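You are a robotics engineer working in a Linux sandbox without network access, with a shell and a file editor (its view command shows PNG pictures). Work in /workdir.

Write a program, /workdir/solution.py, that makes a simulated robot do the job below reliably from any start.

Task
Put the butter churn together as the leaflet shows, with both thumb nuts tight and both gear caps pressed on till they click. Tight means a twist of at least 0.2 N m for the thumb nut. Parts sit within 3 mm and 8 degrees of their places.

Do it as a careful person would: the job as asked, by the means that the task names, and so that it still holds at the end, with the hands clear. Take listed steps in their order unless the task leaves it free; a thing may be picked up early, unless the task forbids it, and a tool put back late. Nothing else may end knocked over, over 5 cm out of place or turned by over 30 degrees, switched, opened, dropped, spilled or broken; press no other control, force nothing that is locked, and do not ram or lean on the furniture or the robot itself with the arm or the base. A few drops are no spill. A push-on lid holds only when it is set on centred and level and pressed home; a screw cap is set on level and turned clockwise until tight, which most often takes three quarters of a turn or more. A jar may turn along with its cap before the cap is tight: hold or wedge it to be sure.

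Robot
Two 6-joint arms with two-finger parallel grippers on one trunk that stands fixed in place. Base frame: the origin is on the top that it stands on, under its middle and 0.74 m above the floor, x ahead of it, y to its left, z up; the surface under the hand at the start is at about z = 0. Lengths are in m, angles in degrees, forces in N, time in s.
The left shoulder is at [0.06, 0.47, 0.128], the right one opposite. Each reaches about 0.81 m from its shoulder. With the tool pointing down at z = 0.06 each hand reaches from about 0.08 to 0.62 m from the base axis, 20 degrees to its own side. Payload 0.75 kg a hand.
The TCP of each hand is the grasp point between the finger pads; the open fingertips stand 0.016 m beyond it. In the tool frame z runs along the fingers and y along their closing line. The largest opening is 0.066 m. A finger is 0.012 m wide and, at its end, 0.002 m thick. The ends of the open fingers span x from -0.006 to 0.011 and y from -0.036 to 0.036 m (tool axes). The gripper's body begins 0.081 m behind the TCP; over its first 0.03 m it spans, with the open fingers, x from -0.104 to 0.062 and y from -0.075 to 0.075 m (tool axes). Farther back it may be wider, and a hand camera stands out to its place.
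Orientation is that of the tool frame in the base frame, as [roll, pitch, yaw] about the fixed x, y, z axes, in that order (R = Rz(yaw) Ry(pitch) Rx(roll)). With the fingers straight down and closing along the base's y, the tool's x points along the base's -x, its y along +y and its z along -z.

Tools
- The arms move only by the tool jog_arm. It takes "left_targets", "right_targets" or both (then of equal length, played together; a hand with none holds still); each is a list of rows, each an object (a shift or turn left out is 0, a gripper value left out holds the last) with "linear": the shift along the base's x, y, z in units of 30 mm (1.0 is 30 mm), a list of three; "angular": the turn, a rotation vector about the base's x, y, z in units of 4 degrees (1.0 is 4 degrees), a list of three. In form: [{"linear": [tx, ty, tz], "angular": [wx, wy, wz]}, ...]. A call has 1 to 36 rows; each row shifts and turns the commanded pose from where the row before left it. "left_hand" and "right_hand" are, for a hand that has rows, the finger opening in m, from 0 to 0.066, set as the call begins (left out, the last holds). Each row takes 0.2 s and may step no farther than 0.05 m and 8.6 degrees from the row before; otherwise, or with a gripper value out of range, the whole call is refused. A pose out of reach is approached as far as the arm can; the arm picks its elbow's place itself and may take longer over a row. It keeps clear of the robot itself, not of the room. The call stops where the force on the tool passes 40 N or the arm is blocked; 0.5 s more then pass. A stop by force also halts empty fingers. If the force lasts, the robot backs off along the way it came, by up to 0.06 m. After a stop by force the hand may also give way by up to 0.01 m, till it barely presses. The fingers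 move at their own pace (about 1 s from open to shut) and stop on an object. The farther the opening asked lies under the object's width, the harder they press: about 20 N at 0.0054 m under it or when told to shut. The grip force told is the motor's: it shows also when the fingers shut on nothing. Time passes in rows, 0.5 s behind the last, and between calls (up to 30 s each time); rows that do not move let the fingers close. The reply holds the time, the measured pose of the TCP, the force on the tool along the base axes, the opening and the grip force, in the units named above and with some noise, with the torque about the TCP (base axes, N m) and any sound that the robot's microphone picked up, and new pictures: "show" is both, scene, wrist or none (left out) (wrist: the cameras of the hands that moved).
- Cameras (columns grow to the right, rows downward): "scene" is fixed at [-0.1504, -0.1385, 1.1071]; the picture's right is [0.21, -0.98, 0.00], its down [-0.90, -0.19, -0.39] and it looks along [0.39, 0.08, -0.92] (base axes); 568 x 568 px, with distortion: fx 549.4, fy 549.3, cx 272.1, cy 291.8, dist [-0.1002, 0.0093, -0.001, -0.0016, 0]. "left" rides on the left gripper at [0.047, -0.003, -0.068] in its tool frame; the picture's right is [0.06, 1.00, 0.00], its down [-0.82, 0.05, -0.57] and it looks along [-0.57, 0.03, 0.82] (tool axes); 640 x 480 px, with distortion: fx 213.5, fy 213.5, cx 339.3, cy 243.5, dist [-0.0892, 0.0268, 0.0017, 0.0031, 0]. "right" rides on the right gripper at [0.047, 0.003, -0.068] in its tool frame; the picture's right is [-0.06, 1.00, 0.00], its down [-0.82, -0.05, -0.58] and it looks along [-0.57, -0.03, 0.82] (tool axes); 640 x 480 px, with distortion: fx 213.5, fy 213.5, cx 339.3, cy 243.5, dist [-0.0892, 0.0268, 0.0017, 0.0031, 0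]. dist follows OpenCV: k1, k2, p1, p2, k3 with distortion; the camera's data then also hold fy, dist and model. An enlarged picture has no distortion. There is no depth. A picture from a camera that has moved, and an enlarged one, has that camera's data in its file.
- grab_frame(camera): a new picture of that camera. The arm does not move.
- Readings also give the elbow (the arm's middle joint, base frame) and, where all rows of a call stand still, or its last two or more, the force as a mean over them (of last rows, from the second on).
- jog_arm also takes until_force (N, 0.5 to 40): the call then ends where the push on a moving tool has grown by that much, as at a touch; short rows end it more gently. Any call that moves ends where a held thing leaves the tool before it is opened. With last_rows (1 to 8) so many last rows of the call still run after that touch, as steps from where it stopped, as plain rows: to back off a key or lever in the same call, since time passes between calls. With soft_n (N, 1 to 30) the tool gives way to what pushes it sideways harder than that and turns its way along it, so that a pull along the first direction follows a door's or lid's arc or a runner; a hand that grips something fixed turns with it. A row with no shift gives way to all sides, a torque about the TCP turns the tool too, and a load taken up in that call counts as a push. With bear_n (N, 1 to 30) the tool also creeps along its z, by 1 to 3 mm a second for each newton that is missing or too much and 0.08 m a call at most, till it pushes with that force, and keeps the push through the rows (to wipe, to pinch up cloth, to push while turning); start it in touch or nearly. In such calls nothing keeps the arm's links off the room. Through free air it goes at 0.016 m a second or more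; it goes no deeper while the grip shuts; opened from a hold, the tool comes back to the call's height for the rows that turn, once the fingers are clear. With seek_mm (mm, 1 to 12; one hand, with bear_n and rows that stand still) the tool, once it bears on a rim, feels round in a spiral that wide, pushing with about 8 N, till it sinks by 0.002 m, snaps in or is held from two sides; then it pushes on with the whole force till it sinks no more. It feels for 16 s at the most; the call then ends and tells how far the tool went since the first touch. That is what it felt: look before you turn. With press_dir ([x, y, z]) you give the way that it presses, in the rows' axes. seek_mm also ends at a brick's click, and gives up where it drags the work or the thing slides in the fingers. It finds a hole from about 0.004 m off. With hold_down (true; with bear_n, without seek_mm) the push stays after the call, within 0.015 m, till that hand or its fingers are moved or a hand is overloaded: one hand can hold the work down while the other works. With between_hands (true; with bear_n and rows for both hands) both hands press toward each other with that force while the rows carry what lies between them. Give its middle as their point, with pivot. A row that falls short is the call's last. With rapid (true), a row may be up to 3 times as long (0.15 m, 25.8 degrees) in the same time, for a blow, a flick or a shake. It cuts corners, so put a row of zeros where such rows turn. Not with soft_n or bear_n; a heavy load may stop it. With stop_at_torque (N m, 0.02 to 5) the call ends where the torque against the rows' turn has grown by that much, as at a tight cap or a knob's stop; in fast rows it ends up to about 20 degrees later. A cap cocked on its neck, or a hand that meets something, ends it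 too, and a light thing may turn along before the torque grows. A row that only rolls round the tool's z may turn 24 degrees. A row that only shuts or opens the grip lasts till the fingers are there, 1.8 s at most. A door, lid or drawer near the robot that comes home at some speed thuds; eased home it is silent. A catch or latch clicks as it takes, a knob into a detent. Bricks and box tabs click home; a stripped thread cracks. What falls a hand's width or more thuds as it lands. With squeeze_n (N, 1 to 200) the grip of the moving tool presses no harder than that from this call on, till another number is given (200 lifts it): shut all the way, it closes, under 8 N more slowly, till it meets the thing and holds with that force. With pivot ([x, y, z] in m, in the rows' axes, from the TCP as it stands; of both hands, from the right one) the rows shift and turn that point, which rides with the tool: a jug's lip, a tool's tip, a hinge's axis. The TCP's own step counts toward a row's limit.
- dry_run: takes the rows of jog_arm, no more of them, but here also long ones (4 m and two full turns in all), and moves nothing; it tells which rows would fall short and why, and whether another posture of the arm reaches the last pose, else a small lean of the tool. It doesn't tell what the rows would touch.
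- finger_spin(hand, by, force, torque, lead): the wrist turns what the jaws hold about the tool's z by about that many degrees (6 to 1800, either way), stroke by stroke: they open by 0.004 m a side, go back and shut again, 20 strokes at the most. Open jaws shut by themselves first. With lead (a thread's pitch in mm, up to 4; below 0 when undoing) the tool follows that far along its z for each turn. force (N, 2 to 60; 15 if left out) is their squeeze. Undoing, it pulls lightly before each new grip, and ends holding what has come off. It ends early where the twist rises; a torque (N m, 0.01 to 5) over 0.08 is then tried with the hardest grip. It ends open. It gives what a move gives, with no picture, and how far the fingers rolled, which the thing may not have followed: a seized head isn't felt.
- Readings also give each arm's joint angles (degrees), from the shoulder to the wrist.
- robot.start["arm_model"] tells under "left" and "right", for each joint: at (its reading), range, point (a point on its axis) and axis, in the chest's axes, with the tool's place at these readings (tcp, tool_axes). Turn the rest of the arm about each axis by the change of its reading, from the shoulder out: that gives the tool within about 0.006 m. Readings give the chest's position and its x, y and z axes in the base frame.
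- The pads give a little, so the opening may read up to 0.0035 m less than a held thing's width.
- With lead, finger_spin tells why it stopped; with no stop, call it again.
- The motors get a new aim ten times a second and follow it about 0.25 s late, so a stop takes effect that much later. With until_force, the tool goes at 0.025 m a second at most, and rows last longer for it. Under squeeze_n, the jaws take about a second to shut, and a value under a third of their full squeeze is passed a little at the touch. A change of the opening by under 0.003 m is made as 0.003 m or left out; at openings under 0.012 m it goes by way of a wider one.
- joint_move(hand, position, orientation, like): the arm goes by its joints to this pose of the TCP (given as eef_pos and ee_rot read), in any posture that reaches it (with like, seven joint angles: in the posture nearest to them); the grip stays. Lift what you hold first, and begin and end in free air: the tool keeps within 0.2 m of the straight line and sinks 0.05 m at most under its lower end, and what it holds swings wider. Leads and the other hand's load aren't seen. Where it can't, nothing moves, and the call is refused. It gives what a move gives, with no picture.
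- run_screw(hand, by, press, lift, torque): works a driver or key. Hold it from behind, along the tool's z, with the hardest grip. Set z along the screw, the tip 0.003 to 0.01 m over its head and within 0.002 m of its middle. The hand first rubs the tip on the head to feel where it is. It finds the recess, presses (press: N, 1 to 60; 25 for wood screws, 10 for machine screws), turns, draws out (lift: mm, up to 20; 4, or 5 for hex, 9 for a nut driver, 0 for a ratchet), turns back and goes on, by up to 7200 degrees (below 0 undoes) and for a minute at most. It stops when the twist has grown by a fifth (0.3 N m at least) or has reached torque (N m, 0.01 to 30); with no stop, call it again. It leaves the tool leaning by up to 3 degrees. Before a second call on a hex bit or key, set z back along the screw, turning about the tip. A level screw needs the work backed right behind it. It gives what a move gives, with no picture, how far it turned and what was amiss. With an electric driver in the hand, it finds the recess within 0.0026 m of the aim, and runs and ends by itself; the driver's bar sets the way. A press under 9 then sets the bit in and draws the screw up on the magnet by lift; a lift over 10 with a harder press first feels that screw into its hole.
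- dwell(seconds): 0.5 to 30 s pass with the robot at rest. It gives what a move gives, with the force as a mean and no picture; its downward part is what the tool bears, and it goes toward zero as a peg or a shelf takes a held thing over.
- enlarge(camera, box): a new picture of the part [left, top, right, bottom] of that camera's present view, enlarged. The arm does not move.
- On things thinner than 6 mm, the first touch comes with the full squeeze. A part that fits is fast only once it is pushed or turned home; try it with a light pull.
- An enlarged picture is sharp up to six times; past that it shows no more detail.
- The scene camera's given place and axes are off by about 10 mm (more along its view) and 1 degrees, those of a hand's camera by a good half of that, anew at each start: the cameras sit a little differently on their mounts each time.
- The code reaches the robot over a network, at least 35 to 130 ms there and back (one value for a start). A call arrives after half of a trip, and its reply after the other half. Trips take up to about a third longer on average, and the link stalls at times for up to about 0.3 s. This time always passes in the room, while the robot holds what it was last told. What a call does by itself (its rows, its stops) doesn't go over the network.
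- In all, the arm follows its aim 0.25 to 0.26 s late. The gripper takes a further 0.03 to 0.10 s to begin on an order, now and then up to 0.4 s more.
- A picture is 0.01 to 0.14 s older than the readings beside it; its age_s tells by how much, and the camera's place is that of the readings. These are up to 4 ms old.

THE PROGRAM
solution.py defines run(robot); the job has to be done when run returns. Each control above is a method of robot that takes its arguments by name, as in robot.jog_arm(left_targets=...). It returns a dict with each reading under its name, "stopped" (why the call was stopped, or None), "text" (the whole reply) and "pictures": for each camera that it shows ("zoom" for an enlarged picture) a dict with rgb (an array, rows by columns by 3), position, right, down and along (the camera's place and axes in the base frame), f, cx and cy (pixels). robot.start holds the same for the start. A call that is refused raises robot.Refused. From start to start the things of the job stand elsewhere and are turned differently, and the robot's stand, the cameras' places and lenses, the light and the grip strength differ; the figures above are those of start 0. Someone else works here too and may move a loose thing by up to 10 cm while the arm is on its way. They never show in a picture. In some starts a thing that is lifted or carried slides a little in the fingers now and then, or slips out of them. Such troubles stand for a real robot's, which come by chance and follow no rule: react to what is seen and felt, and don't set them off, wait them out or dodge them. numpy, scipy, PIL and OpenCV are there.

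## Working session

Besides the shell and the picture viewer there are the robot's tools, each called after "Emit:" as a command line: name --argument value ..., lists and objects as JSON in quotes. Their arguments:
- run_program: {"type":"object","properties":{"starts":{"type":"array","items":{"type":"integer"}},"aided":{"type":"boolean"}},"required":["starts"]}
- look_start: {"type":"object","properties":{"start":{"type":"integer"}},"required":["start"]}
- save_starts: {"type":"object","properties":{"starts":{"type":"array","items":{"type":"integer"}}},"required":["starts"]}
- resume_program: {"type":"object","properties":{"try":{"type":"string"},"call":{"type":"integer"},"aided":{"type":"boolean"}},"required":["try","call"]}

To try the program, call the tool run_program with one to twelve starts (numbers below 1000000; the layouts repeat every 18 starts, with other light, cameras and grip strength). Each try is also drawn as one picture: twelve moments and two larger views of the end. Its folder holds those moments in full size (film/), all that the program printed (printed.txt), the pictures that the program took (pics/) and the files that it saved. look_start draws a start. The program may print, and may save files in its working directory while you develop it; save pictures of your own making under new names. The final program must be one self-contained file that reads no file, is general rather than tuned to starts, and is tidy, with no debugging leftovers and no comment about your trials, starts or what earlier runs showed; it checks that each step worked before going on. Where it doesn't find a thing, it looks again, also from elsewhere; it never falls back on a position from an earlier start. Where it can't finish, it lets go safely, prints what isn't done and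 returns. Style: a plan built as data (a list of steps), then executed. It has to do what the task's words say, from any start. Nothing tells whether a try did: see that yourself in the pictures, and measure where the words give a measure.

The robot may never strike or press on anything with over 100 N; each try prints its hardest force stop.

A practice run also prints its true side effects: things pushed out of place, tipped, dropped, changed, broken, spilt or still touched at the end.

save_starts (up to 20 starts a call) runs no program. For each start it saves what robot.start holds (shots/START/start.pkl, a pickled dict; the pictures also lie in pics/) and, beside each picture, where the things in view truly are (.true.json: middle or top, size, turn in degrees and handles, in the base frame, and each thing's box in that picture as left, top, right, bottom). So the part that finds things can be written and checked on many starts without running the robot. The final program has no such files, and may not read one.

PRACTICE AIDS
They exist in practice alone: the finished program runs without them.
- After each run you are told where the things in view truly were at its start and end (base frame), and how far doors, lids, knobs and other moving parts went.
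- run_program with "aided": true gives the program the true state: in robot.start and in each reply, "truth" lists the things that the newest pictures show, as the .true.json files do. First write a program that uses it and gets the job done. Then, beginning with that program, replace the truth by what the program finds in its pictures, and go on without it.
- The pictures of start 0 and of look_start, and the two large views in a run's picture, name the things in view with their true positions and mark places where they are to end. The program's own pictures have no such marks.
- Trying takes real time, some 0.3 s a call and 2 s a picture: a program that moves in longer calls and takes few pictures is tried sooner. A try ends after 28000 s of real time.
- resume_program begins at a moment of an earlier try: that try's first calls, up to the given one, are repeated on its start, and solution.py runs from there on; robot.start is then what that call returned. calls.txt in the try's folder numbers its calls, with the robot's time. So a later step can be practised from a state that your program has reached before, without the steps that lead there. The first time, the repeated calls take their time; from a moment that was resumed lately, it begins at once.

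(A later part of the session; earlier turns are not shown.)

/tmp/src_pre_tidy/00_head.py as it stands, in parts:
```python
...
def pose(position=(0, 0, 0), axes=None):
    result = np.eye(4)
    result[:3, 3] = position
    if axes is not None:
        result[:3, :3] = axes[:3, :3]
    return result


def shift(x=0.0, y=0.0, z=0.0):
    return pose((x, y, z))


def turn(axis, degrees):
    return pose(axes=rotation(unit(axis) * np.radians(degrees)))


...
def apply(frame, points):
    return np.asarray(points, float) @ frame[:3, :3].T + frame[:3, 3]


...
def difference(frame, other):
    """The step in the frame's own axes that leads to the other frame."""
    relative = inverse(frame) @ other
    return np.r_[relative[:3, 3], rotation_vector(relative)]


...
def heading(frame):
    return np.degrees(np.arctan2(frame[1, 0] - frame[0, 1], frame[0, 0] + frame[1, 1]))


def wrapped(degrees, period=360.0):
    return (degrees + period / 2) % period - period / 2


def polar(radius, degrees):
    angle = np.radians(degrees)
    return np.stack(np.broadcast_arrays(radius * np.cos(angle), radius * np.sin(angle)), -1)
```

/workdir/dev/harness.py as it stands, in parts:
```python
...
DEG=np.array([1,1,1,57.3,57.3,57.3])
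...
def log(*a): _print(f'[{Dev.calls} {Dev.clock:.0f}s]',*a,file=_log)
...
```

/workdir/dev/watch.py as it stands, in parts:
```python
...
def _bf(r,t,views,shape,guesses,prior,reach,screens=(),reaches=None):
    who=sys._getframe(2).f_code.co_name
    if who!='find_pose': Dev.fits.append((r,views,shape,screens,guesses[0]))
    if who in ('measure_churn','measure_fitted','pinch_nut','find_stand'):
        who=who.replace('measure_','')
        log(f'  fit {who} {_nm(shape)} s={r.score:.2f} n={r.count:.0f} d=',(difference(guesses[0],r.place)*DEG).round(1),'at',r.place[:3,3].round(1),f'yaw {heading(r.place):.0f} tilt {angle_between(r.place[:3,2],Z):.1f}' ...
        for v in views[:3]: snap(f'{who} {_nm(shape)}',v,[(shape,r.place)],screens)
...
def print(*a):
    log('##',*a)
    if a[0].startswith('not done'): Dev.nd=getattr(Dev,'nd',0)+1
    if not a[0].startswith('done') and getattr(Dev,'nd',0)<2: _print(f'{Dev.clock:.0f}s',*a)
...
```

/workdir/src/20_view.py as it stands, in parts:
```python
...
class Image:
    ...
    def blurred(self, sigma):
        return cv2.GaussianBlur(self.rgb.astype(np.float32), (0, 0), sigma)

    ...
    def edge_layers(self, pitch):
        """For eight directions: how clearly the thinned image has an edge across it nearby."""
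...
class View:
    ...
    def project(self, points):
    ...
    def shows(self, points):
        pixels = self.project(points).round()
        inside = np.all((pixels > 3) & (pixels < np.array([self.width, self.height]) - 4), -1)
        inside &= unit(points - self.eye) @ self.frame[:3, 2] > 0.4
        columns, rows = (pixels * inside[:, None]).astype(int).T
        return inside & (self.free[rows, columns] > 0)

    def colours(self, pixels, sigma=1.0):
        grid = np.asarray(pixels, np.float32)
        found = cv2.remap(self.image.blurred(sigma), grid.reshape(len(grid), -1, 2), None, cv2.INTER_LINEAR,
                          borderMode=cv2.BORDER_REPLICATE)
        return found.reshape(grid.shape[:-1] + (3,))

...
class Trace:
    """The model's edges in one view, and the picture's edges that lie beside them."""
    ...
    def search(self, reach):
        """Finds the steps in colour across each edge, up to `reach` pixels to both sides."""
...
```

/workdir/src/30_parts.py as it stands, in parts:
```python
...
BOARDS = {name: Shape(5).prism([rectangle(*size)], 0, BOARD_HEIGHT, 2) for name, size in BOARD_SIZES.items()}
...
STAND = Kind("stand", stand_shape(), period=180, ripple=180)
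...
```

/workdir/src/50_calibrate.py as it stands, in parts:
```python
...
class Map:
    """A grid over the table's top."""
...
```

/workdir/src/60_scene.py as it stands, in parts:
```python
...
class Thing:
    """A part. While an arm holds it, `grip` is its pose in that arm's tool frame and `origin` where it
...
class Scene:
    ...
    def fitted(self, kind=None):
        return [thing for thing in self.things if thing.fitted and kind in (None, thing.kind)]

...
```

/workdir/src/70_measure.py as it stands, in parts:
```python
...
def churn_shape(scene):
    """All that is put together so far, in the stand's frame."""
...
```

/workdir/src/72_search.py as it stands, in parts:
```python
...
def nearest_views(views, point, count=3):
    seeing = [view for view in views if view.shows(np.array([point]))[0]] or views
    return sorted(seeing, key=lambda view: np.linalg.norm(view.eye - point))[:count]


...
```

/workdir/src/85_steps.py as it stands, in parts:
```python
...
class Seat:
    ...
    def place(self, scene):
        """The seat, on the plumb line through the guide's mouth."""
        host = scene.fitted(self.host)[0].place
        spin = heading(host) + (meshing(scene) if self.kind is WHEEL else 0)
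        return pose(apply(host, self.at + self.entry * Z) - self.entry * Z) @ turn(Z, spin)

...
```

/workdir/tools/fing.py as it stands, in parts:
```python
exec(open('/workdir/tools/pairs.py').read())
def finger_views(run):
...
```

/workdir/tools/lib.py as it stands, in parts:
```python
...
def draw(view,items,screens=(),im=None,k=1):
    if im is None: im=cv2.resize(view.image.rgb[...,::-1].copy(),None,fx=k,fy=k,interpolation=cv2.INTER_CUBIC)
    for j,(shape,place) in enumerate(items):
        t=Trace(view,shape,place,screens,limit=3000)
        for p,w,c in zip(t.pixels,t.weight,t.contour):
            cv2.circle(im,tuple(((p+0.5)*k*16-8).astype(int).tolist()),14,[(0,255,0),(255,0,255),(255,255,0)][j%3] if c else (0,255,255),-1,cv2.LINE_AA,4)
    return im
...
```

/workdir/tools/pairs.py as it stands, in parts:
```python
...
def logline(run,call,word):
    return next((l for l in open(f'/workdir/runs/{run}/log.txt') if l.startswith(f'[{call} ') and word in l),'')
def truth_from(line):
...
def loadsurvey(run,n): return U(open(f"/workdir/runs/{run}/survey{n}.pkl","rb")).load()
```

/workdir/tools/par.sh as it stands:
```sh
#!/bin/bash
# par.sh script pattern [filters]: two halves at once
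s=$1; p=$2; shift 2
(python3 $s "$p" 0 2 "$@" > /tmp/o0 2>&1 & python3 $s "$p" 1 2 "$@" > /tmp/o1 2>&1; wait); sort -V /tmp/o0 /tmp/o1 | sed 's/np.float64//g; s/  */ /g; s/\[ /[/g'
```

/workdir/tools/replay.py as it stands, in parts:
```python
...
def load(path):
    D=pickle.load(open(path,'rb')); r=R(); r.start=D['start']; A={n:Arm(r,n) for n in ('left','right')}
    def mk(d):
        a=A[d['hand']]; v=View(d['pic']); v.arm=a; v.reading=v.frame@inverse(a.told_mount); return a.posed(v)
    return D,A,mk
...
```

```bash
cd /workdir && sed -n 110,150p src/20_view.py; grep -n "on_level" src/*.py; ls runs/*/survey*.pkl | wc -l; cat > tools/standvote.py <<'E'
exec(open('/workdir/tools/pairs.py').read())
def votes(view, shape, place, shifts):
    trace = Trace(view, shape, place, limit=120)
    if len(trace.points)<8: return 0
    layers = np.array(view.image.edge_layers(3)) * view.free[::3, ::3]
    kinds = np.round(np.arctan2(trace.normals[:, 1], trace.normals[:, 0]) / np.pi * len(layers)).astype(int)%len(layers)
    pixels = np.float32(view.project(apply(place, trace.points)[:, None, None] + shifts) / 3)
    return sum(w*cv2.remap(layers[k], p, None, cv2.INTER_LINEAR) for w,k,p in zip(trace.weight,kinds,pixels))
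files=sorted(sum((glob.glob(f'/workdir/runs/{p}/survey*.pkl') for p in sys.argv[1].split(',')),[]))[int(sys.argv[2])::int(sys.argv[3])]
for f in files:
    run=f.split('/')[-2]; n=int(f[-5])
    try: scene,views,wanted=loadsurvey(run,n)
    except Exception as e: print(run,n,'unreadable'); continue
    L=[l for l in open(f'/workdir/runs/{run}/log.txt') if 'find_stand' in l]
    if len(L)<n: continue
    m=re.search(r's=(\S+) .* at \[([^\]]*)\] yaw (\S+)',L[n-1]); old=np.array(m[2].split(),float); oy=float(m[3])
    t=time.process_time()
    if scene.fitted(): guesses=[scene.fitted(STAND)[0].place @ turn(Z, spin) for spin in range(-32, 33, 4)]
    else:
        middle = np.mean([place[:3, 3] for place in scene.boards.values()], 0)
        guesses = [pose(middle) @ turn(Z, spin) for spin in range(-130, -49, 4)]
        scene.things.insert(0, Thing(STAND, guesses[0], fitted=True))
    near, shape = nearest_views(views, guesses[0][:3, 3], 6), churn_shape(scene)
    g=Map((-128,-128),(129,129),4).points; shifts=np.dstack([g,0*g[...,0]])
    S=np.array([sum(votes(v,shape,p,shifts) for v in near) for p in guesses])
    k,i,j=np.unravel_index(S.argmax(),S.shape); best=pose(shifts[i,j])@guesses[k]
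    far=np.linalg.norm(g-g[i,j],axis=2)>25
    print(run,n,'old s',m[1],'miss %.0f mm %.0f deg'%(np.linalg.norm((best[:3,3]-old)[:2]),wrapped(heading(best)-oy,180)),'top %.0f second %.0f ratio %.2f'%(S.max(),S[:,far].max(),S[:,far].max()/S.max()),best[:2,3].round(),'%.0f'%heading(best),'%.1fs'%(time.process_time()-t))
E
tools/par.sh tools/standvote.py '029_*,030_*,031_*'
```

```text
        for screen, frame in (*view.screens, *screens):
            back = inverse(frame)
            keep = keep[~screen.hides(apply(back, world[keep]), apply(back, view.eye))]
        if len(keep) > limit:
            keep = keep[np.linspace(0, len(keep) - 1, limit).astype(int)]
        self.points, self.weight, self.contour = points[keep], weight[keep], contour[keep]
        self.pixels = view.project(world[keep])
        self.along = unit(view.project(apply(place, self.points + 0.1 * tangents[keep])) - self.pixels)
        self.normals = self.along[:, ::-1] * [1, -1]
        out = view.project(apply(place, self.points + 0.1 * outward[keep])) - self.pixels
        self.normals *= np.where(np.sum(out * self.normals, 1) < 0, -1, 1)[:, None]
        self.offsets = self.strength = None

    def search(self, reach):
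        """Finds the steps in colour across each edge, up to `reach` pixels to both sides."""
        pitch = max(1, int(reach / 7))
        stations = np.arange(-int(reach / pitch) - 2, int(reach / pitch) + 3) * pitch
        line = self.pixels[:, None] + stations[:, None] * self.normals[:, None]
        sigma = 0.8 * min(pitch, 3)
        profile = sum(self.view.colours(line + k * pitch * self.along[:, None], sigma) for k in (-1.5, 0, 1.5)) / 3
        slope = np.linalg.norm(profile[:, 2:] - profile[:, :-2], axis=2)
        before, here, after = slope[:, :-2], slope[:, 1:-1], slope[:, 2:]
        peak = (here > before) & (here >= after)
        self.offsets = stations[2:-2] + pitch * peak * (after - before) / (2 * (2 * here - before - after) + 1e-6)
        contrast = here / (np.linalg.norm(profile[:, 2:-2], axis=2) + 40)
        clarity = contrast ** 2 / (contrast ** 2 + 0.05 ** 2)
        self.strength = peak * clarity * (0.75 + 0.25 * np.minimum(contrast / 0.3, 1))
        return self

    def pulls(self, place, width):
        """For each sample: how far the picture's edge lies off it, and how surely."""
        drift = np.sum((self.view.project(apply(place, self.points)) - self.pixels) * self.normals, 1)
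        gaps = self.offsets - drift[:, None]
        votes = self.strength * np.exp(-0.5 * (gaps / width) ** 2)
        total = votes.sum(1)
        return np.sum(votes * gaps, 1) / (total + 1e-9), total / (total + 0.15), votes.max(1)

    def jacobian(self, place):
        base = self.view.project(apply(place, self.points))
        slopes = np.stack([np.sum((self.view.project(apply(place, self.points + 0.01 * axis)) - base)
                                  * self.normals, 1) * 100 for axis in (X, Y, Z)], 1)
src/20_view.py:79:    def on_level(self, pixel, height):
src/72_search.py:127:            x, y, _ = view.on_level(view.project(apply(place, 20 * Z)), 20)
125
029_start0 1 old s 0.47 miss 0 mm -1 deg top 127 second 69 ratio 0.54 [274. 0.] -82 6.4s
029_start5 1 old s 0.50 miss 2 mm 0 deg top 135 second 77 ratio 0.57 [295. -2.] -90 6.0s
029_start5 2 old s 0.46 miss 1 mm -0 deg top 112 second 58 ratio 0.51 [295. -1.] -91 6.7s
029_start5 3 old s 0.47 miss 2 mm -0 deg top 110 second 59 ratio 0.54 [298. -2.] -92 7.7s
029_start6 1 old s 0.51 miss 2 mm 0 deg top 129 second 71 ratio 0.56 [317. -7.] -94 5.6s
029_start6 2 old s 0.52 miss 0 mm 0 deg top 131 second 69 ratio 0.53 [318. -5.] -94 4.2s
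029_start6 3 old s 0.42 miss 2 mm -1 deg top 98 second 66 ratio 0.67 [317. -4.] -95 4.8s
029_start6 4 old s 0.46 miss 0 mm -1 deg top 121 second 53 ratio 0.44 [315. 1.] -91 5.8s
029_start8 1 old s 0.51 miss 2 mm -1 deg top 129 second 71 ratio 0.55 [318. -32.] -90 5.7s
029_start9 1 old s 0.52 miss 2 mm 0 deg top 131 second 73 ratio 0.56 [320. -43.] -90 5.7s
029_start9 2 old s 0.47 miss 1 mm -0 deg top 125 second 67 ratio 0.54 [319. -43.] -90 4.8s
029_start9 3 old s 0.46 miss 1 mm 1 deg top 123 second 74 ratio 0.60 [319. -42.] -90 4.9s
029_start9 4 old s 0.46 miss 1 mm -0 deg top 124 second 59 ratio 0.48 [326. -33.] -94 8.9s
029_start10 1 old s 0.52 miss 2 mm 1 deg top 145 second 78 ratio 0.54 [317. -45.] -90 6.8s
029_start10 2 old s 0.45 miss 3 mm -0 deg top 120 second 57 ratio 0.47 [329. -43.] -95 6.4s
029_start11 1 old s 0.48 miss 3 mm -1 deg top 125 second 76 ratio 0.61 [313. -44.] -94 6.3s
029_start12 1 old s 0.51 miss 2 mm 0 deg top 134 second 80 ratio 0.60 [273. 7.] -90 5.2s
029_start12 2 old s 0.46 miss 1 mm 1 deg top 116 second 54 ratio 0.47 [274. 21.] -90 6.1s
029_start12 3 old s 0.46 miss 1 mm 1 deg top 120 second 57 ratio 0.48 [269. 15.] -95 6.3s
029_start13 1 old s 0.52 miss 2 mm -1 deg top 140 second 78 ratio 0.56 [292. 6.] -90 5.7s
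029_start13 2 old s 0.48 miss 1 mm -0 deg top 108 second 58 ratio 0.54 [288. 8.] -91 7.0s
029_start17 1 old s 0.49 miss 2 mm -1 deg top 133 second 72 ratio 0.54 [280. -2.] -82 5.6s
030_start18 1 old s 0.52 miss 0 mm -1 deg top 131 second 71 ratio 0.54 [273. 1.] -82 5.7s
030_start19 1 old s 0.52 miss 2 mm 0 deg top 132 second 74 ratio 0.56 [327. -54.] -86 5.6s
030_start20 1 old s 0.54 miss 2 mm 1 deg top 144 second 68 ratio 0.47 [326. -51.] -78 4.9s
030_start20 2 old s 0.48 miss 2 mm -0 deg top 115 second 65 ratio 0.56 [325. -50.] -79 4.7s
030_start20 3 old s 0.46 miss 1 mm -0 deg top 133 second 65 ratio 0.49 [325. -50.] -79 4.0s
030_start21 1 old s 0.54 miss 3 mm 0 deg top 127 second 71 ratio 0.56 [328. -7.] -94 5.2s
030_start22 1 old s 0.50 miss 0 mm 0 deg top 141 second 70 ratio 0.50 [331. -140.] -90 4.7s
030_start23 1 old s 0.48 miss 1 mm 0 deg top 134 second 76 ratio 0.57 [296. -1.] -90 5.4s
030_start23 2 old s 0.35 miss 1 mm 0 deg top 98 second 78 ratio 0.80 [296. 1.] -90 4.8s
030_start23 3 old s 0.34 miss 1 mm 0 deg top 97 second 85 ratio 0.87 [296. 2.] -90 4.8s
030_start23 4 old s 0.35 miss 3 mm 0 deg top 95 second 74 ratio 0.78 [296. 7.] -90 4.4s
030_start23 5 old s 0.36 miss 1 mm 0 deg top 97 second 77 ratio 0.80 [296. 4.] -90 3.7s
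030_start24 1 old s 0.49 miss 2 mm 0 deg top 130 second 73 ratio 0.56 [318. -7.] -94 4.5s
030_start25 1 old s 0.51 miss 1 mm 1 deg top 142 second 69 ratio 0.49 [318. -147.] -90 4.9s
030_start25 2 old s 0.44 miss 1 mm 0 deg top 110 second 61 ratio 0.55 [317. -148.] -91 5.0s
030_start26 1 old s 0.52 miss 2 mm -1 deg top 133 second 73 ratio 0.55 [317. -37.] -90 5.5s
030_start26 2 old s 0.46 miss 1 mm 0 deg top 110 second 59 ratio 0.53 [317. -30.] -91 7.2s
030_start27 1 old s 0.53 miss 2 mm 0 deg top 133 second 75 ratio 0.57 [317. -43.] -90 5.9s
031_start28 1 old s 0.50 miss 2 mm 1 deg top 137 second 77 ratio 0.56 [317. -46.] -90 5.5s
031_start29 1 old s 0.54 miss 1 mm -1 deg top 142 second 75 ratio 0.53 [317. -44.] -94 5.2s
031_start30 1 old s 0.53 miss 2 mm 0 deg top 140 second 80 ratio 0.57 [273. 7.] -90 5.8s
031_start31 1 old s 0.54 miss 2 mm -1 deg top 139 second 73 ratio 0.53 [291. 5.] -90 6.4s
031_start32 1 old s 0.54 miss 2 mm 0 deg top 141 second 66 ratio 0.47 [319. -240.] -90 6.2s
031_start33 1 old s 0.48 miss 3 mm 3 deg top 138 second 70 ratio 0.51 [271. -59.] -82 5.8s
031_start34 1 old s 0.54 miss 1 mm -1 deg top 142 second 78 ratio 0.55 [305. -49.] -78 5.5s
031_start35 1 old s 0.49 miss 2 mm -1 deg top 131 second 73 ratio 0.56 [279. -2.] -82 5.9s
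031_start36 1 old s 0.16 miss 96 mm -20 deg top 86 second 78 ratio 0.91 [276. 2.] -82 4.9s
031_start37 1 old s 0.52 miss 2 mm 0 deg top 136 second 75 ratio 0.55 [326. -54.] -86 6.2s
031_start38 1 old s 0.54 miss 2 mm 1 deg top 140 second 68 ratio 0.49 [326. -51.] -78 6.5s
031_start39 1 old s 0.53 miss 3 mm 0 deg top 128 second 74 ratio 0.58 [328. -7.] -94 5.9s
```

```bash
cd /workdir && grep -H "calib" runs/029_*/log.txt runs/030_*/log.txt runs/031_*/log.txt runs/026_*/log.txt| sed 's/runs.//; s/.log.txt:/ /; s/array//g; s/  */ /g' | awk '{split($1,a,"start"); print a[2]%18, $0}' | sort -n -s -k1,1 | grep -v "\[[0-9]\{3,\} " | cut -c1-130; cat > /tmp/c.py <<'E'
exec(open('/workdir/tools/pairs.py').read())
scene,views,wanted=loadsurvey(sys.argv[1],1)
ims=[draw(v,[(BOARDS[n],p) for n,p in scene.boards.items()]) for v in views]
print({n:(p[:2,3].round(),round(heading(p),1)) for n,p in scene.boards.items()})
for a in scene.arms: print(difference(a.told_mount,a.mount)*DEG)
cv2.imwrite('/tmp/m.png',cv2.resize(np.vstack([np.hstack(ims[i:i+4]) for i in (0,4,8)]),None,fx=.7,fy=.7,interpolation=cv2.INTER_AREA))
E
python3 /tmp/c.py 031_start36
```

```text
0 029_start0 [33 40s] calib 0.87 [([ 0.3, -0.3, -0. , -1.1, -1.1, -1.7]), ([-0.2, 0.3, -0.5, -0.2, -0.3, 2.3])] 6s
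0 030_start18 [33 38s] calib 0.90 [([ 0.3, -0.4, 0.1, -1.2, -1.2, -1.7]), ([ 0. , 0.2, -0.3, -0.3, -0.4, 2.4])] 5s
0 031_start36 [33 41s] calib 0.77 [([ 0.6, 0. , -0.3, -1.1, -1. , -1.7]), ([-0.2, -0.1, 0.2, -0.2, -1. , 2.1])] 4s
1 030_start19 [39 39s] calib 0.80 [([-0.9, -0.3, 0.2, 1.8, -1.3, -1.2]), ([ 0.1, -0.3, -2.3, -2. , 3.3, -3. ])] 6s
1 031_start37 [33 42s] calib 0.85 [([-1. , -0.2, 0.2, 1.8, -1.2, -1.3]), ([ 0.4, 0.2, -0.4, -2.2, 1.4, -0.1])] 5s
1 026_start1 [33 40s] calib 0.85 [([-1. , -0.3, 0.2, 1.8, -1.1, -1.3]), ([ 0.5, 0.1, -0.3, -2.3, 1.3, -0.2])] 5s
2 030_start20 [33 42s] calib 0.90 [([ 0.7, 0.1, -0.1, 0.1, 2.3, 5.1]), ([ 1.1, 0.1, -0.2, -1. , -1.4, -0.2])] 5s
2 031_start38 [33 40s] calib 0.88 [([ 0.5, 0.1, -0. , 0.1, 2.3, 4.9]), ([ 1.1, 0. , -0.2, -1. , -1.4, -0.3])] 5s
2 026_start2 [33 39s] calib 0.87 [([ 0.8, 0.2, -0.2, -0. , 2.3, 5.3]), ([ 1. , 0.1, -0.2, -1.1, -1.5, -0.3])] 4s
3 030_start21 [33 40s] calib 0.79 [([ 0.1, -0.2, -0.1, -1.3, 0.2, 0.5]), ([ 0.1, 0.1, -0.2, -1.4, 1.8, 3. ])] 5s
3 031_start39 [33 41s] calib 0.80 [([ 0.1, -0.2, -0.1, -1.3, 0.2, 0.5]), ([ 0.1, 0.1, -0.3, -1.4, 1.9, 2.8])] 5s
3 026_start3 [33 41s] calib 0.79 [([ 0.2, -0.2, -0.1, -1.3, 0.2, 0.6]), ([ 0.1, 0.1, -0.1, -1.5, 1.9, 2.8])] 5s
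4 030_start22 [33 38s] calib 0.87 [([ 0.4, 0. , -0.4, -0.4, -2.2, 1.7]), ([ 0.4, -0.1, -0.1, -1. , -3.6, 1.5])] 5s
4 026_start4 [33 40s] calib 0.87 [([ 0.3, -0.1, -0.3, -0.4, -2.1, 1.6]), ([ 0.4, -0.1, -0.2, -1. , -3.5, 1.6])] 5s
5 029_start5 [33 39s] calib 0.85 [([ 0.6, 0.4, -0.7, -1. , 0.8, 2.7]), ([ 0.3, 0.1, -0.3, -0.4, -0.4, -0.4])] 6s
5 030_start23 [45 40s] calib 0.74 [([ 0.4, -0.1, -2.2, -0.8, 2.5, 0.6]), ([ 0.4, 0.7, 1.2, -0.7, -2.2, 1.5])] 5s
6 029_start6 [33 38s] calib 0.86 [([-0.3, 0.2, -0.2, 0.9, 1.2, 3. ]), ([ 0.2, 0.3, -0.4, -0.2, 1.3, 0.9])] 6s
6 029_start6 [91 140s] calib 0.85 [([-0.2, 0.4, -0.4, 0.8, 1.2, 3.1]), ([ 0.1, 0.4, -0.5, -0.2, 1.4, 0.8])] 6s
6 030_start24 [33 39s] calib 0.85 [([-0.3, 0.2, -0.2, 1. , 1.2, 3. ]), ([ 0.1, 0.3, -0.4, -0.2, 1.3, 0.8])] 5s
7 030_start25 [33 40s] calib 0.80 [([ 1.4, -0.3, 0. , -2.6, -0.5, -1.2]), ([ 1.2, -0. , -0.1, -2.3, -1.8, 0.4])] 5s
7 026_start7 [33 39s] calib 0.80 [([ 1.3, -0.2, -0.3, -2.6, -0.2, -1.4]), ([ 1.1, -0.2, 0. , -2.3, -1.9, 0.4])] 5s
8 029_start8 [33 40s] calib 0.73 [([-0.5, 0.3, -0.2, 2.1, 0.5, 1.8]), ([-2.1, -0.3, -0.1, 7.2, 0.4, 0.1])] 6s
8 030_start26 [33 42s] calib 0.77 [([-0.6, 0.4, -0.2, 2.2, 0.5, 1.7]), ([-2. , -0.4, 0. , 7.2, 0.3, 0.4])] 6s
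9 029_start9 [33 40s] calib 0.86 [([ 0.8, -0. , -0.3, -3.2, -0.8, 0.4]), ([-0. , 0.4, -0.5, -0.5, 0.7, -1.6])] 6s
9 030_start27 [33 41s] calib 0.89 [([ 0.7, -0.1, -0.3, -3.2, -0.8, 0.4]), ([ 0. , 0.4, -0.4, -0.6, 0.6, -1.5])] 5s
10 029_start10 [33 41s] calib 0.82 [([ 0.7, -0. , -0.1, -0. , 0.1, 0.9]), ([ 1.3, -0.2, 0.1, -2.4, -2.9, 5.1])] 6s
10 031_start28 [33 42s] calib 0.81 [([ 0.6, -0. , -0.1, 0. , 0.1, 0.8]), ([ 1.2, -0.2, 0. , -2.4, -2.8, 4.9])] 5s
11 029_start11 [33 41s] calib 0.86 [([ 0.7, -0.4, -0.2, -3.4, -1. , 1. ]), ([ 1. , 0.6, -0.6, -3.7, 0.8, 3.1])] 6s
11 031_start29 [33 41s] calib 0.90 [([ 0.8, -0.4, -0. , -3.4, -1.2, 1.1]), ([ 0.8, 0.6, -0.7, -3.6, 0.8, 2.9])] 6s
12 029_start12 [33 39s] calib 0.89 [([ 1.1, -0.2, -0.1, -2.7, -0.7, 0.1]), ([ 0.9, 0.6, -0.9, -2.2, -0.9, -3.3])] 6s
12 031_start30 [33 39s] calib 0.90 [([ 1.1, -0.1, -0.2, -2.7, -0.6, 0.2]), ([ 0.9, 0.6, -0.9, -2.3, -0.9, -3.3])] 5s
13 029_start13 [33 42s] calib 0.78 [([-1.1, 0.7, -0.7, 3.8, 0.7, -3. ]), ([-0.9, -0.4, 0. , 2.9, 0.1, -2.7])] 6s
13 031_start31 [33 39s] calib 0.79 [([-1.2, 0.5, -0.5, 3.9, 0.7, -3.1]), ([-0.8, -0.4, -0. , 2.8, 0.2, -2.4])] 5s
14 031_start32 [33 36s] calib 0.87 [([-1. , 0.2, -0.5, 2.9, -0.2, 0.5]), ([-0.1, -0.2, 0. , 0.8, -1. , 1.9])] 5s
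14 026_start14 [33 38s] calib 0.84 [([-1.1, 0.2, -0.6, 3. , -0.2, 0.4]), ([-0.1, -0.3, 0.2, 0.8, -1.2, 1.8])] 4s
15 031_start33 [33 40s] calib 0.80 [([-0. , -0.2, 0.1, 0.6, 1.6, -0.1]), ([ 1.5, -0.1, 0.2, -3.8, 0.2, 0.6])] 5s
15 026_start15 [33 39s] calib 0.79 [([ 0.1, -0.2, 0.1, 0.6, 1.5, 0. ]), ([ 1.5, -0.2, 0.2, -3.8, 0.3, 0.6])] 5s
16 031_start34 [33 39s] calib 0.81 [([ 0.6, -0.2, -0.1, -1.7, -0.7, 0.1]), ([ 0.4, 0.3, -0.4, -0.6, -1.1, 2. ])] 6s
16 026_start16 [33 39s] calib 0.80 [([ 0.7, -0.2, -0.1, -1.7, -0.6, 0.1]), ([ 0.4, 0.2, -0.3, -0.6, -1.3, 2. ])] 5s
17 029_start17 [33 38s] calib 0.91 [([ 0.5, -0.3, 0.1, -1.3, -0.7, 5.2]), ([-0.1, -0. , -0.2, 0.4, 0.2, -4.5])] 6s
17 031_start35 [33 40s] calib 0.90 [([ 0.5, -0.3, 0.1, -1.3, -0.7, 5. ]), ([-0. , -0. , -0.3, 0.4, 0.3, -4.5])] 5s
{'dasher board': (array([293., 286.]), np.float64(-90.0)), 'lid board': (array([  11., -483.]), np.float64(-108.1))}
[ -2.85  -1.62 -11.44  -0.35   0.42  -0.59]
[ 1.88 -1.21 -1.43  0.07  0.22  0.05]
```

View /tmp/m.png

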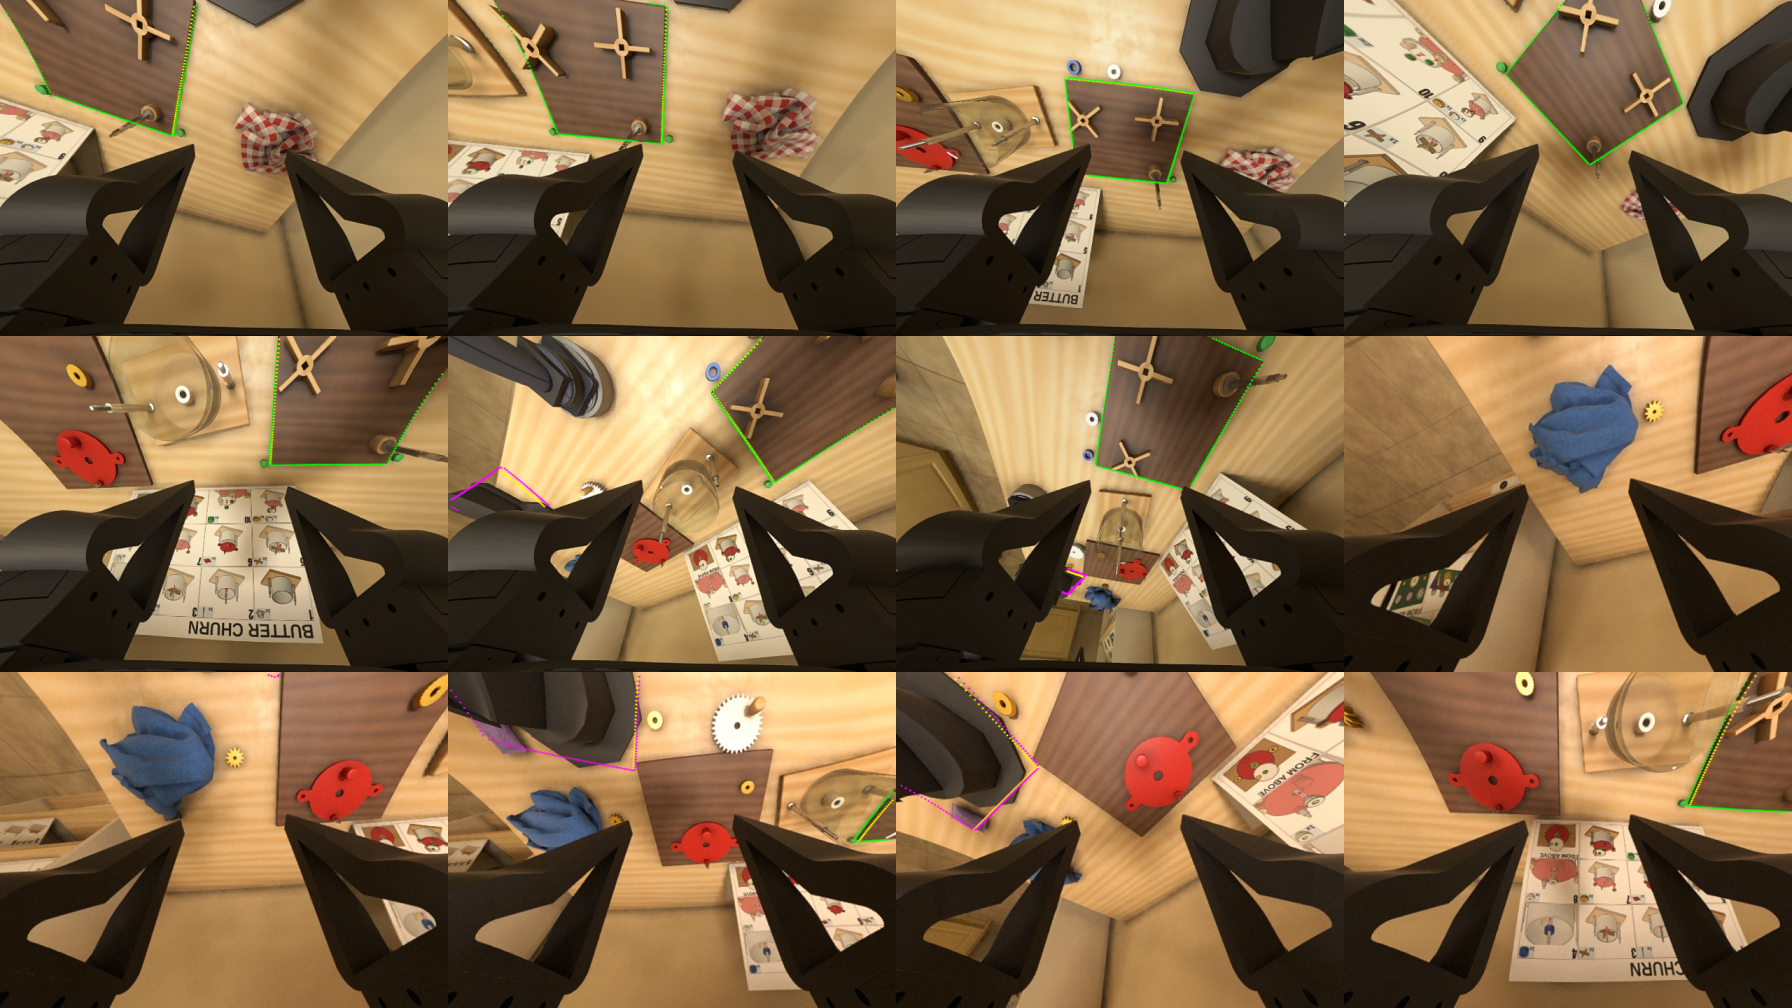

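```bash
cd /workdir && cat > tools/bcol.py <<'E'
exec(open('/workdir/tools/pairs.py').read())
files=sorted(sum((glob.glob(f'/workdir/runs/{p}/survey1.pkl') for p in sys.argv[1].split(',')),[]))[int(sys.argv[2])::int(sys.argv[3])]
mixer = np.float32([[1, 0, 1 / 3], [-1, -1, 1 / 3], [0, 1, 1 / 3]])
out=[]
for f in files:
    run=f.split('/')[-2]
    try: scene,views,wanted=loadsurvey(run,1)
    except Exception as e: continue
    if run=='031_start36': scene.boards['lid board']=shift(310,-265)@turn(Z,-90)
    for arm in scene.arms:
        B=[];F=[];T=[];ref=[]
        for v in views:
            if v.arm is not arm: continue
            im=np.log(v.image.blurred(1.0)+8)@mixer; fr=im[v.free>0]; r=np.median(fr[fr[:,2]>np.percentile(fr[:,2],50)],0); ref.append(r)
        r=np.median(ref,0)
        for v in views:
            if v.arm is not arm: continue
            g=Map((-110,-110),(111,111),12).points.reshape(-1,2); g=np.c_[g,0*g[:,0]+12]
            P=np.vstack([apply(p,g) for p in scene.boards.values()])
            Fp=np.array([(60+x,s*470+y,20) for s in (1,-1) for rad in (30,60,85) for x,y in polar(rad,np.arange(0,360,10))])
            for L,pts in ((B,P),(F,Fp)):
                ok=v.shows(pts)
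                if ok.any(): L.append(np.log(v.colours(v.project(pts[ok])[:,None])[:,0]+8)@mixer-r)
        B=np.vstack(B);F=np.vstack(F); out.append((run,arm.name,r,B,F))
        print(run,arm.name[0],'ref',r,'| board',*np.percentile(B,[20,50,80],axis=0).T.round(2),'| foot',*np.percentile(F,[20,50,80],axis=0).T.round(2))
pickle.dump(out,open(f'/tmp/bcol{sys.argv[2]}.pkl','wb'))
E
tools/par.sh tools/bcol.py '026_*,029_*,030_*,031_*' | awk 'NR%5==0 || /36/'; python3 - <<'E'
import pickle,numpy as np,cv2
o=pickle.load(open('/tmp/bcol0.pkl','rb'))+pickle.load(open('/tmp/bcol1.pkl','rb'))
im=np.zeros((500,1500,3),np.float32)
for k,(a,b,ra,rb) in enumerate(((0,2,(-.8,.8),(-2.5,.5)),(1,2,(-.8,1.),(-2.5,.5)),(0,1,(-.8,.8),(-.8,1.)))):
    for c,i in ((2,3),(1,4)):
        d=np.vstack([x[i] for x in o]); h=np.histogram2d(d[:,b],d[:,a],bins=125,range=[rb,ra])[0]
        im[:,k*500:k*500+500,c]=cv2.resize(np.log1p(h)/np.log1p(h.max()),(500,500),interpolation=0)[::-1]
    for t in np.arange(-2.5,1.1,.25):
        x=int((t-ra[0])/(ra[1]-ra[0])*500); y=500-int((t-rb[0])/(rb[1]-rb[0])*500)
        if 0<x<480: cv2.putText(im,'%.2f'%t,(k*500+x-14,495),0,.4,(1,1,1))
        if 10<y<490: cv2.putText(im,'%.2f'%t,(k*500,y+4),0,.4,(1,1,1))
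cv2.imwrite('/tmp/m.png',im*255)
E
```

```text
026_start2 l ref [0.14 -0.36 4.91] | board [0.04 0.09 0.14] [0. 0.06 0.15] [-0.84 -0.68 -0.53] | foot [-0.13 -0.05 -0.02] [0.09 0.13 0.27] [-1.61 -1.39 -1.16]
026_start2 r ref [0.24 -0.44 4.9 ] | board [0.09 0.13 0.37] [0. 0.05 0.1 ] [-0.93 -0.78 -0.57] | foot [-0.1 -0.04 -0. ] [0.07 0.13 0.21] [-1.55 -1.36 -0.94]
026_start3 l ref [0.15 -0.34 5.01] | board [0.06 0.11 0.14] [0.01 0.05 0.13] [-0.88 -0.71 -0.54] | foot [-0.12 -0.05 -0.02] [0.1 0.14 0.27] [-1.59 -1.39 -0.99]
026_start4 l ref [0.19 -0.37 5.03] | board [0.05 0.11 0.15] [-0. 0.06 0.13] [-0.72 -0.58 -0.43] | foot [-0.11 -0.03 -0.01] [0.09 0.12 0.24] [-1.5 -1.36 -1.14]
026_start7 r ref [0.13 -0.35 5.21] | board [0.1 0.13 0.16] [-0.01 0.03 0.08] [-0.92 -0.76 -0.57] | foot [-0.09 -0.05 -0. ] [0.08 0.13 0.21] [-1.56 -1.41 -1.05]
026_start14 r ref [0.16 -0.35 4.98] | board [0.1 0.13 0.17] [0. 0.04 0.08] [-0.92 -0.76 -0.61] | foot [-0.11 -0.04 0. ] [0.05 0.15 0.24] [-1.64 -1.36 -1.04]
026_start16 l ref [0.19 -0.37 5.13] | board [0.06 0.11 0.14] [-0.01 0.04 0.12] [-0.84 -0.69 -0.56] | foot [-0.12 -0.05 -0.02] [0.09 0.13 0.25] [-1.55 -1.39 -1.12]
029_start5 r ref [0.21 -0.41 5. ] | board [0.07 0.12 0.69] [0.02 0.07 0.13] [-0.86 -0.72 -0.5 ] | foot [-0.12 -0.06 -0.01] [0.1 0.15 0.23] [-1.57 -1.36 -0.98]
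029_start9 l ref [0.2 -0.34 5.11] | board [0.06 0.12 0.15] [-0.01 0.04 0.11] [-0.85 -0.69 -0.53] | foot [-0.11 -0.04 -0.01] [0.07 0.13 0.25] [-1.52 -1.35 -1.12]
029_start11 r ref [0.22 -0.36 5.02] | board [0.09 0.13 0.17] [0.01 0.04 0.09] [-0.92 -0.75 -0.57] | foot [-0.1 -0.04 -0. ] [0.09 0.13 0.23] [-1.61 -1.41 -1.04]
029_start12 l ref [0.16 -0.36 5.06] | board [0.05 0.1 0.15] [-0.01 0.04 0.13] [-0.84 -0.67 -0.48] | foot [-0.12 -0.04 -0.02] [0.09 0.13 0.26] [-1.62 -1.41 -1.15]
029_start17 l ref [0.16 -0.36 5.09] | board [0.06 0.12 0.17] [-0.01 0.04 0.12] [-0.75 -0.57 -0.4 ] | foot [-0.1 -0.03 -0. ] [0.07 0.12 0.23] [-1.48 -1.22 -1. ]
030_start19 r ref [0.17 -0.38 5.24] | board [0.12 0.15 0.32] [-0.01 0.03 0.07] [-0.87 -0.74 -0.58] | foot [-0.09 -0.03 0.02] [0.07 0.12 0.21] [-1.48 -1.22 -0.92]
030_start20 l ref [0.2 -0.36 5.06] | board [0.04 0.1 0.14] [0. 0.05 0.14] [-0.83 -0.67 -0.52] | foot [-0.11 -0.04 -0.01] [0.1 0.13 0.25] [-1.55 -1.37 -1.04]
030_start21 l ref [0.17 -0.34 5.06] | board [0.09 0.14 0.17] [-0.02 0.03 0.11] [-0.87 -0.7 -0.55] | foot [-0.09 -0.01 0.03] [0.08 0.13 0.24] [-1.56 -1.36 -1.1 ]
030_start22 l ref [0.2 -0.34 5.04] | board [0.05 0.1 0.15] [-0. 0.06 0.13] [-0.79 -0.61 -0.47] | foot [-0.07 -0.03 -0.01] [0.08 0.12 0.2 ] [-1.55 -1.38 -1.17]
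030_start22 r ref [0.21 -0.36 4.98] | board [0.1 0.13 0.18] [0. 0.04 0.08] [-0.91 -0.79 -0.61] | foot [-0.1 -0.05 -0.02] [0.08 0.15 0.22] [-1.61 -1.43 -1.17]
030_start23 l ref [0.17 -0.36 5.18] | board [0.07 0.13 0.17] [-0.02 0.03 0.12] [-0.85 -0.64 -0.48] | foot [-0.09 -0.01 0.03] [0.07 0.11 0.24] [-1.55 -1.36 -1.06]
030_start24 l ref [0.14 -0.36 5.11] | board [0.07 0.12 0.15] [0. 0.04 0.12] [-0.9 -0.71 -0.54] | foot [-0.1 -0.04 -0.01] [0.09 0.13 0.22] [-1.58 -1.41 -1.06]
030_start24 r ref [0.2 -0.39 5.04] | board [0.08 0.12 0.5 ] [0.02 0.07 0.12] [-0.85 -0.72 -0.52] | foot [-0.11 -0.05 -0.02] [0.11 0.15 0.23] [-1.54 -1.29 -1.04]
030_start26 r ref [0.23 -0.36 4.89] | board [0.1 0.14 0.17] [-0.01 0.03 0.07] [-0.89 -0.76 -0.58] | foot [-0.11 -0.04 -0. ] [0.07 0.13 0.22] [-1.58 -1.34 -1.03]
030_start27 l ref [0.19 -0.39 4.95] | board [0.06 0.11 0.14] [-0. 0.05 0.12] [-0.9 -0.73 -0.57] | foot [-0.12 -0.04 -0.02] [0.09 0.13 0.25] [-1.65 -1.49 -1.11]
031_start29 l ref [0.19 -0.34 5.11] | board [0.06 0.11 0.14] [-0.01 0.04 0.12] [-0.85 -0.67 -0.53] | foot [-0.12 -0.05 -0.02] [0.1 0.14 0.26] [-1.53 -1.36 -1.06]
031_start29 r ref [0.19 -0.34 5.02] | board [0.09 0.13 0.17] [0. 0.04 0.08] [-0.88 -0.75 -0.59] | foot [-0.11 -0.05 -0.02] [0.09 0.13 0.2 ] [-1.63 -1.35 -1.14]
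031_start30 l ref [0.21 -0.36 5.13] | board [0.06 0.12 0.17] [-0.02 0.03 0.12] [-0.85 -0.69 -0.5 ] | foot [-0.1 -0.03 0. ] [0.06 0.11 0.25] [-1.56 -1.36 -1.06]
031_start32 l ref [0.15 -0.32 5.04] | board [0.04 0.08 0.13] [-0. 0.06 0.13] [-0.7 -0.6 -0.49] | foot [-0.1 -0.04 -0. ] [0.04 0.1 0.2 ] [-1.63 -1.45 -1.29]
031_start34 r ref [0.15 -0.35 5.04] | board [0.1 0.13 0.15] [0. 0.04 0.08] [-0.82 -0.68 -0.52] | foot [-0.11 -0.05 -0.01] [0.09 0.13 0.23] [-1.53 -1.33 -1.04]
031_start36 l ref [0.17 -0.37 5.13] | board [0.08 0.13 0.17] [-0. 0.04 0.12] [-0.83 -0.64 -0.49] | foot [-0.11 -0.04 0.01] [0.08 0.14 0.26] [-1.62 -1.31 -1. ]
031_start36 r ref [0.25 -0.4 5.13] | board [0.09 0.14 0.81] [0.01 0.06 0.12] [-0.78 -0.66 -0.42] | foot [-0.11 -0.04 0. ] [0.1 0.15 0.23] [-1.51 -1.29 -0.95]
031_start37 l ref [0.15 -0.34 5.04] | board [0.06 0.11 0.14] [0. 0.05 0.12] [-0.77 -0.61 -0.48] | foot [-0.11 -0.04 -0.02] [0.07 0.12 0.22] [-1.47 -1.32 -1.04]
031_start39 l ref [0.19 -0.36 5.23] | board [0.09 0.14 0.17] [-0.02 0.02 0.1 ] [-0.88 -0.69 -0.53] | foot [-0.09 -0.02 0.02] [0.07 0.11 0.24] [-1.57 -1.4 -1.15]
031_start39 r ref [0.17 -0.38 5.25] | board [0.1 0.14 0.17] [0.01 0.04 0.09] [-0.85 -0.71 -0.55] | foot [-0.08 -0.03 0. ] [0.09 0.13 0.21] [-1.53 -1.33 -0.97][ WARN:0@0.099] global loadsave.cpp:1063 imwrite_ Unsupported depth image for selected encoder is fallbacked to CV_8U.
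```

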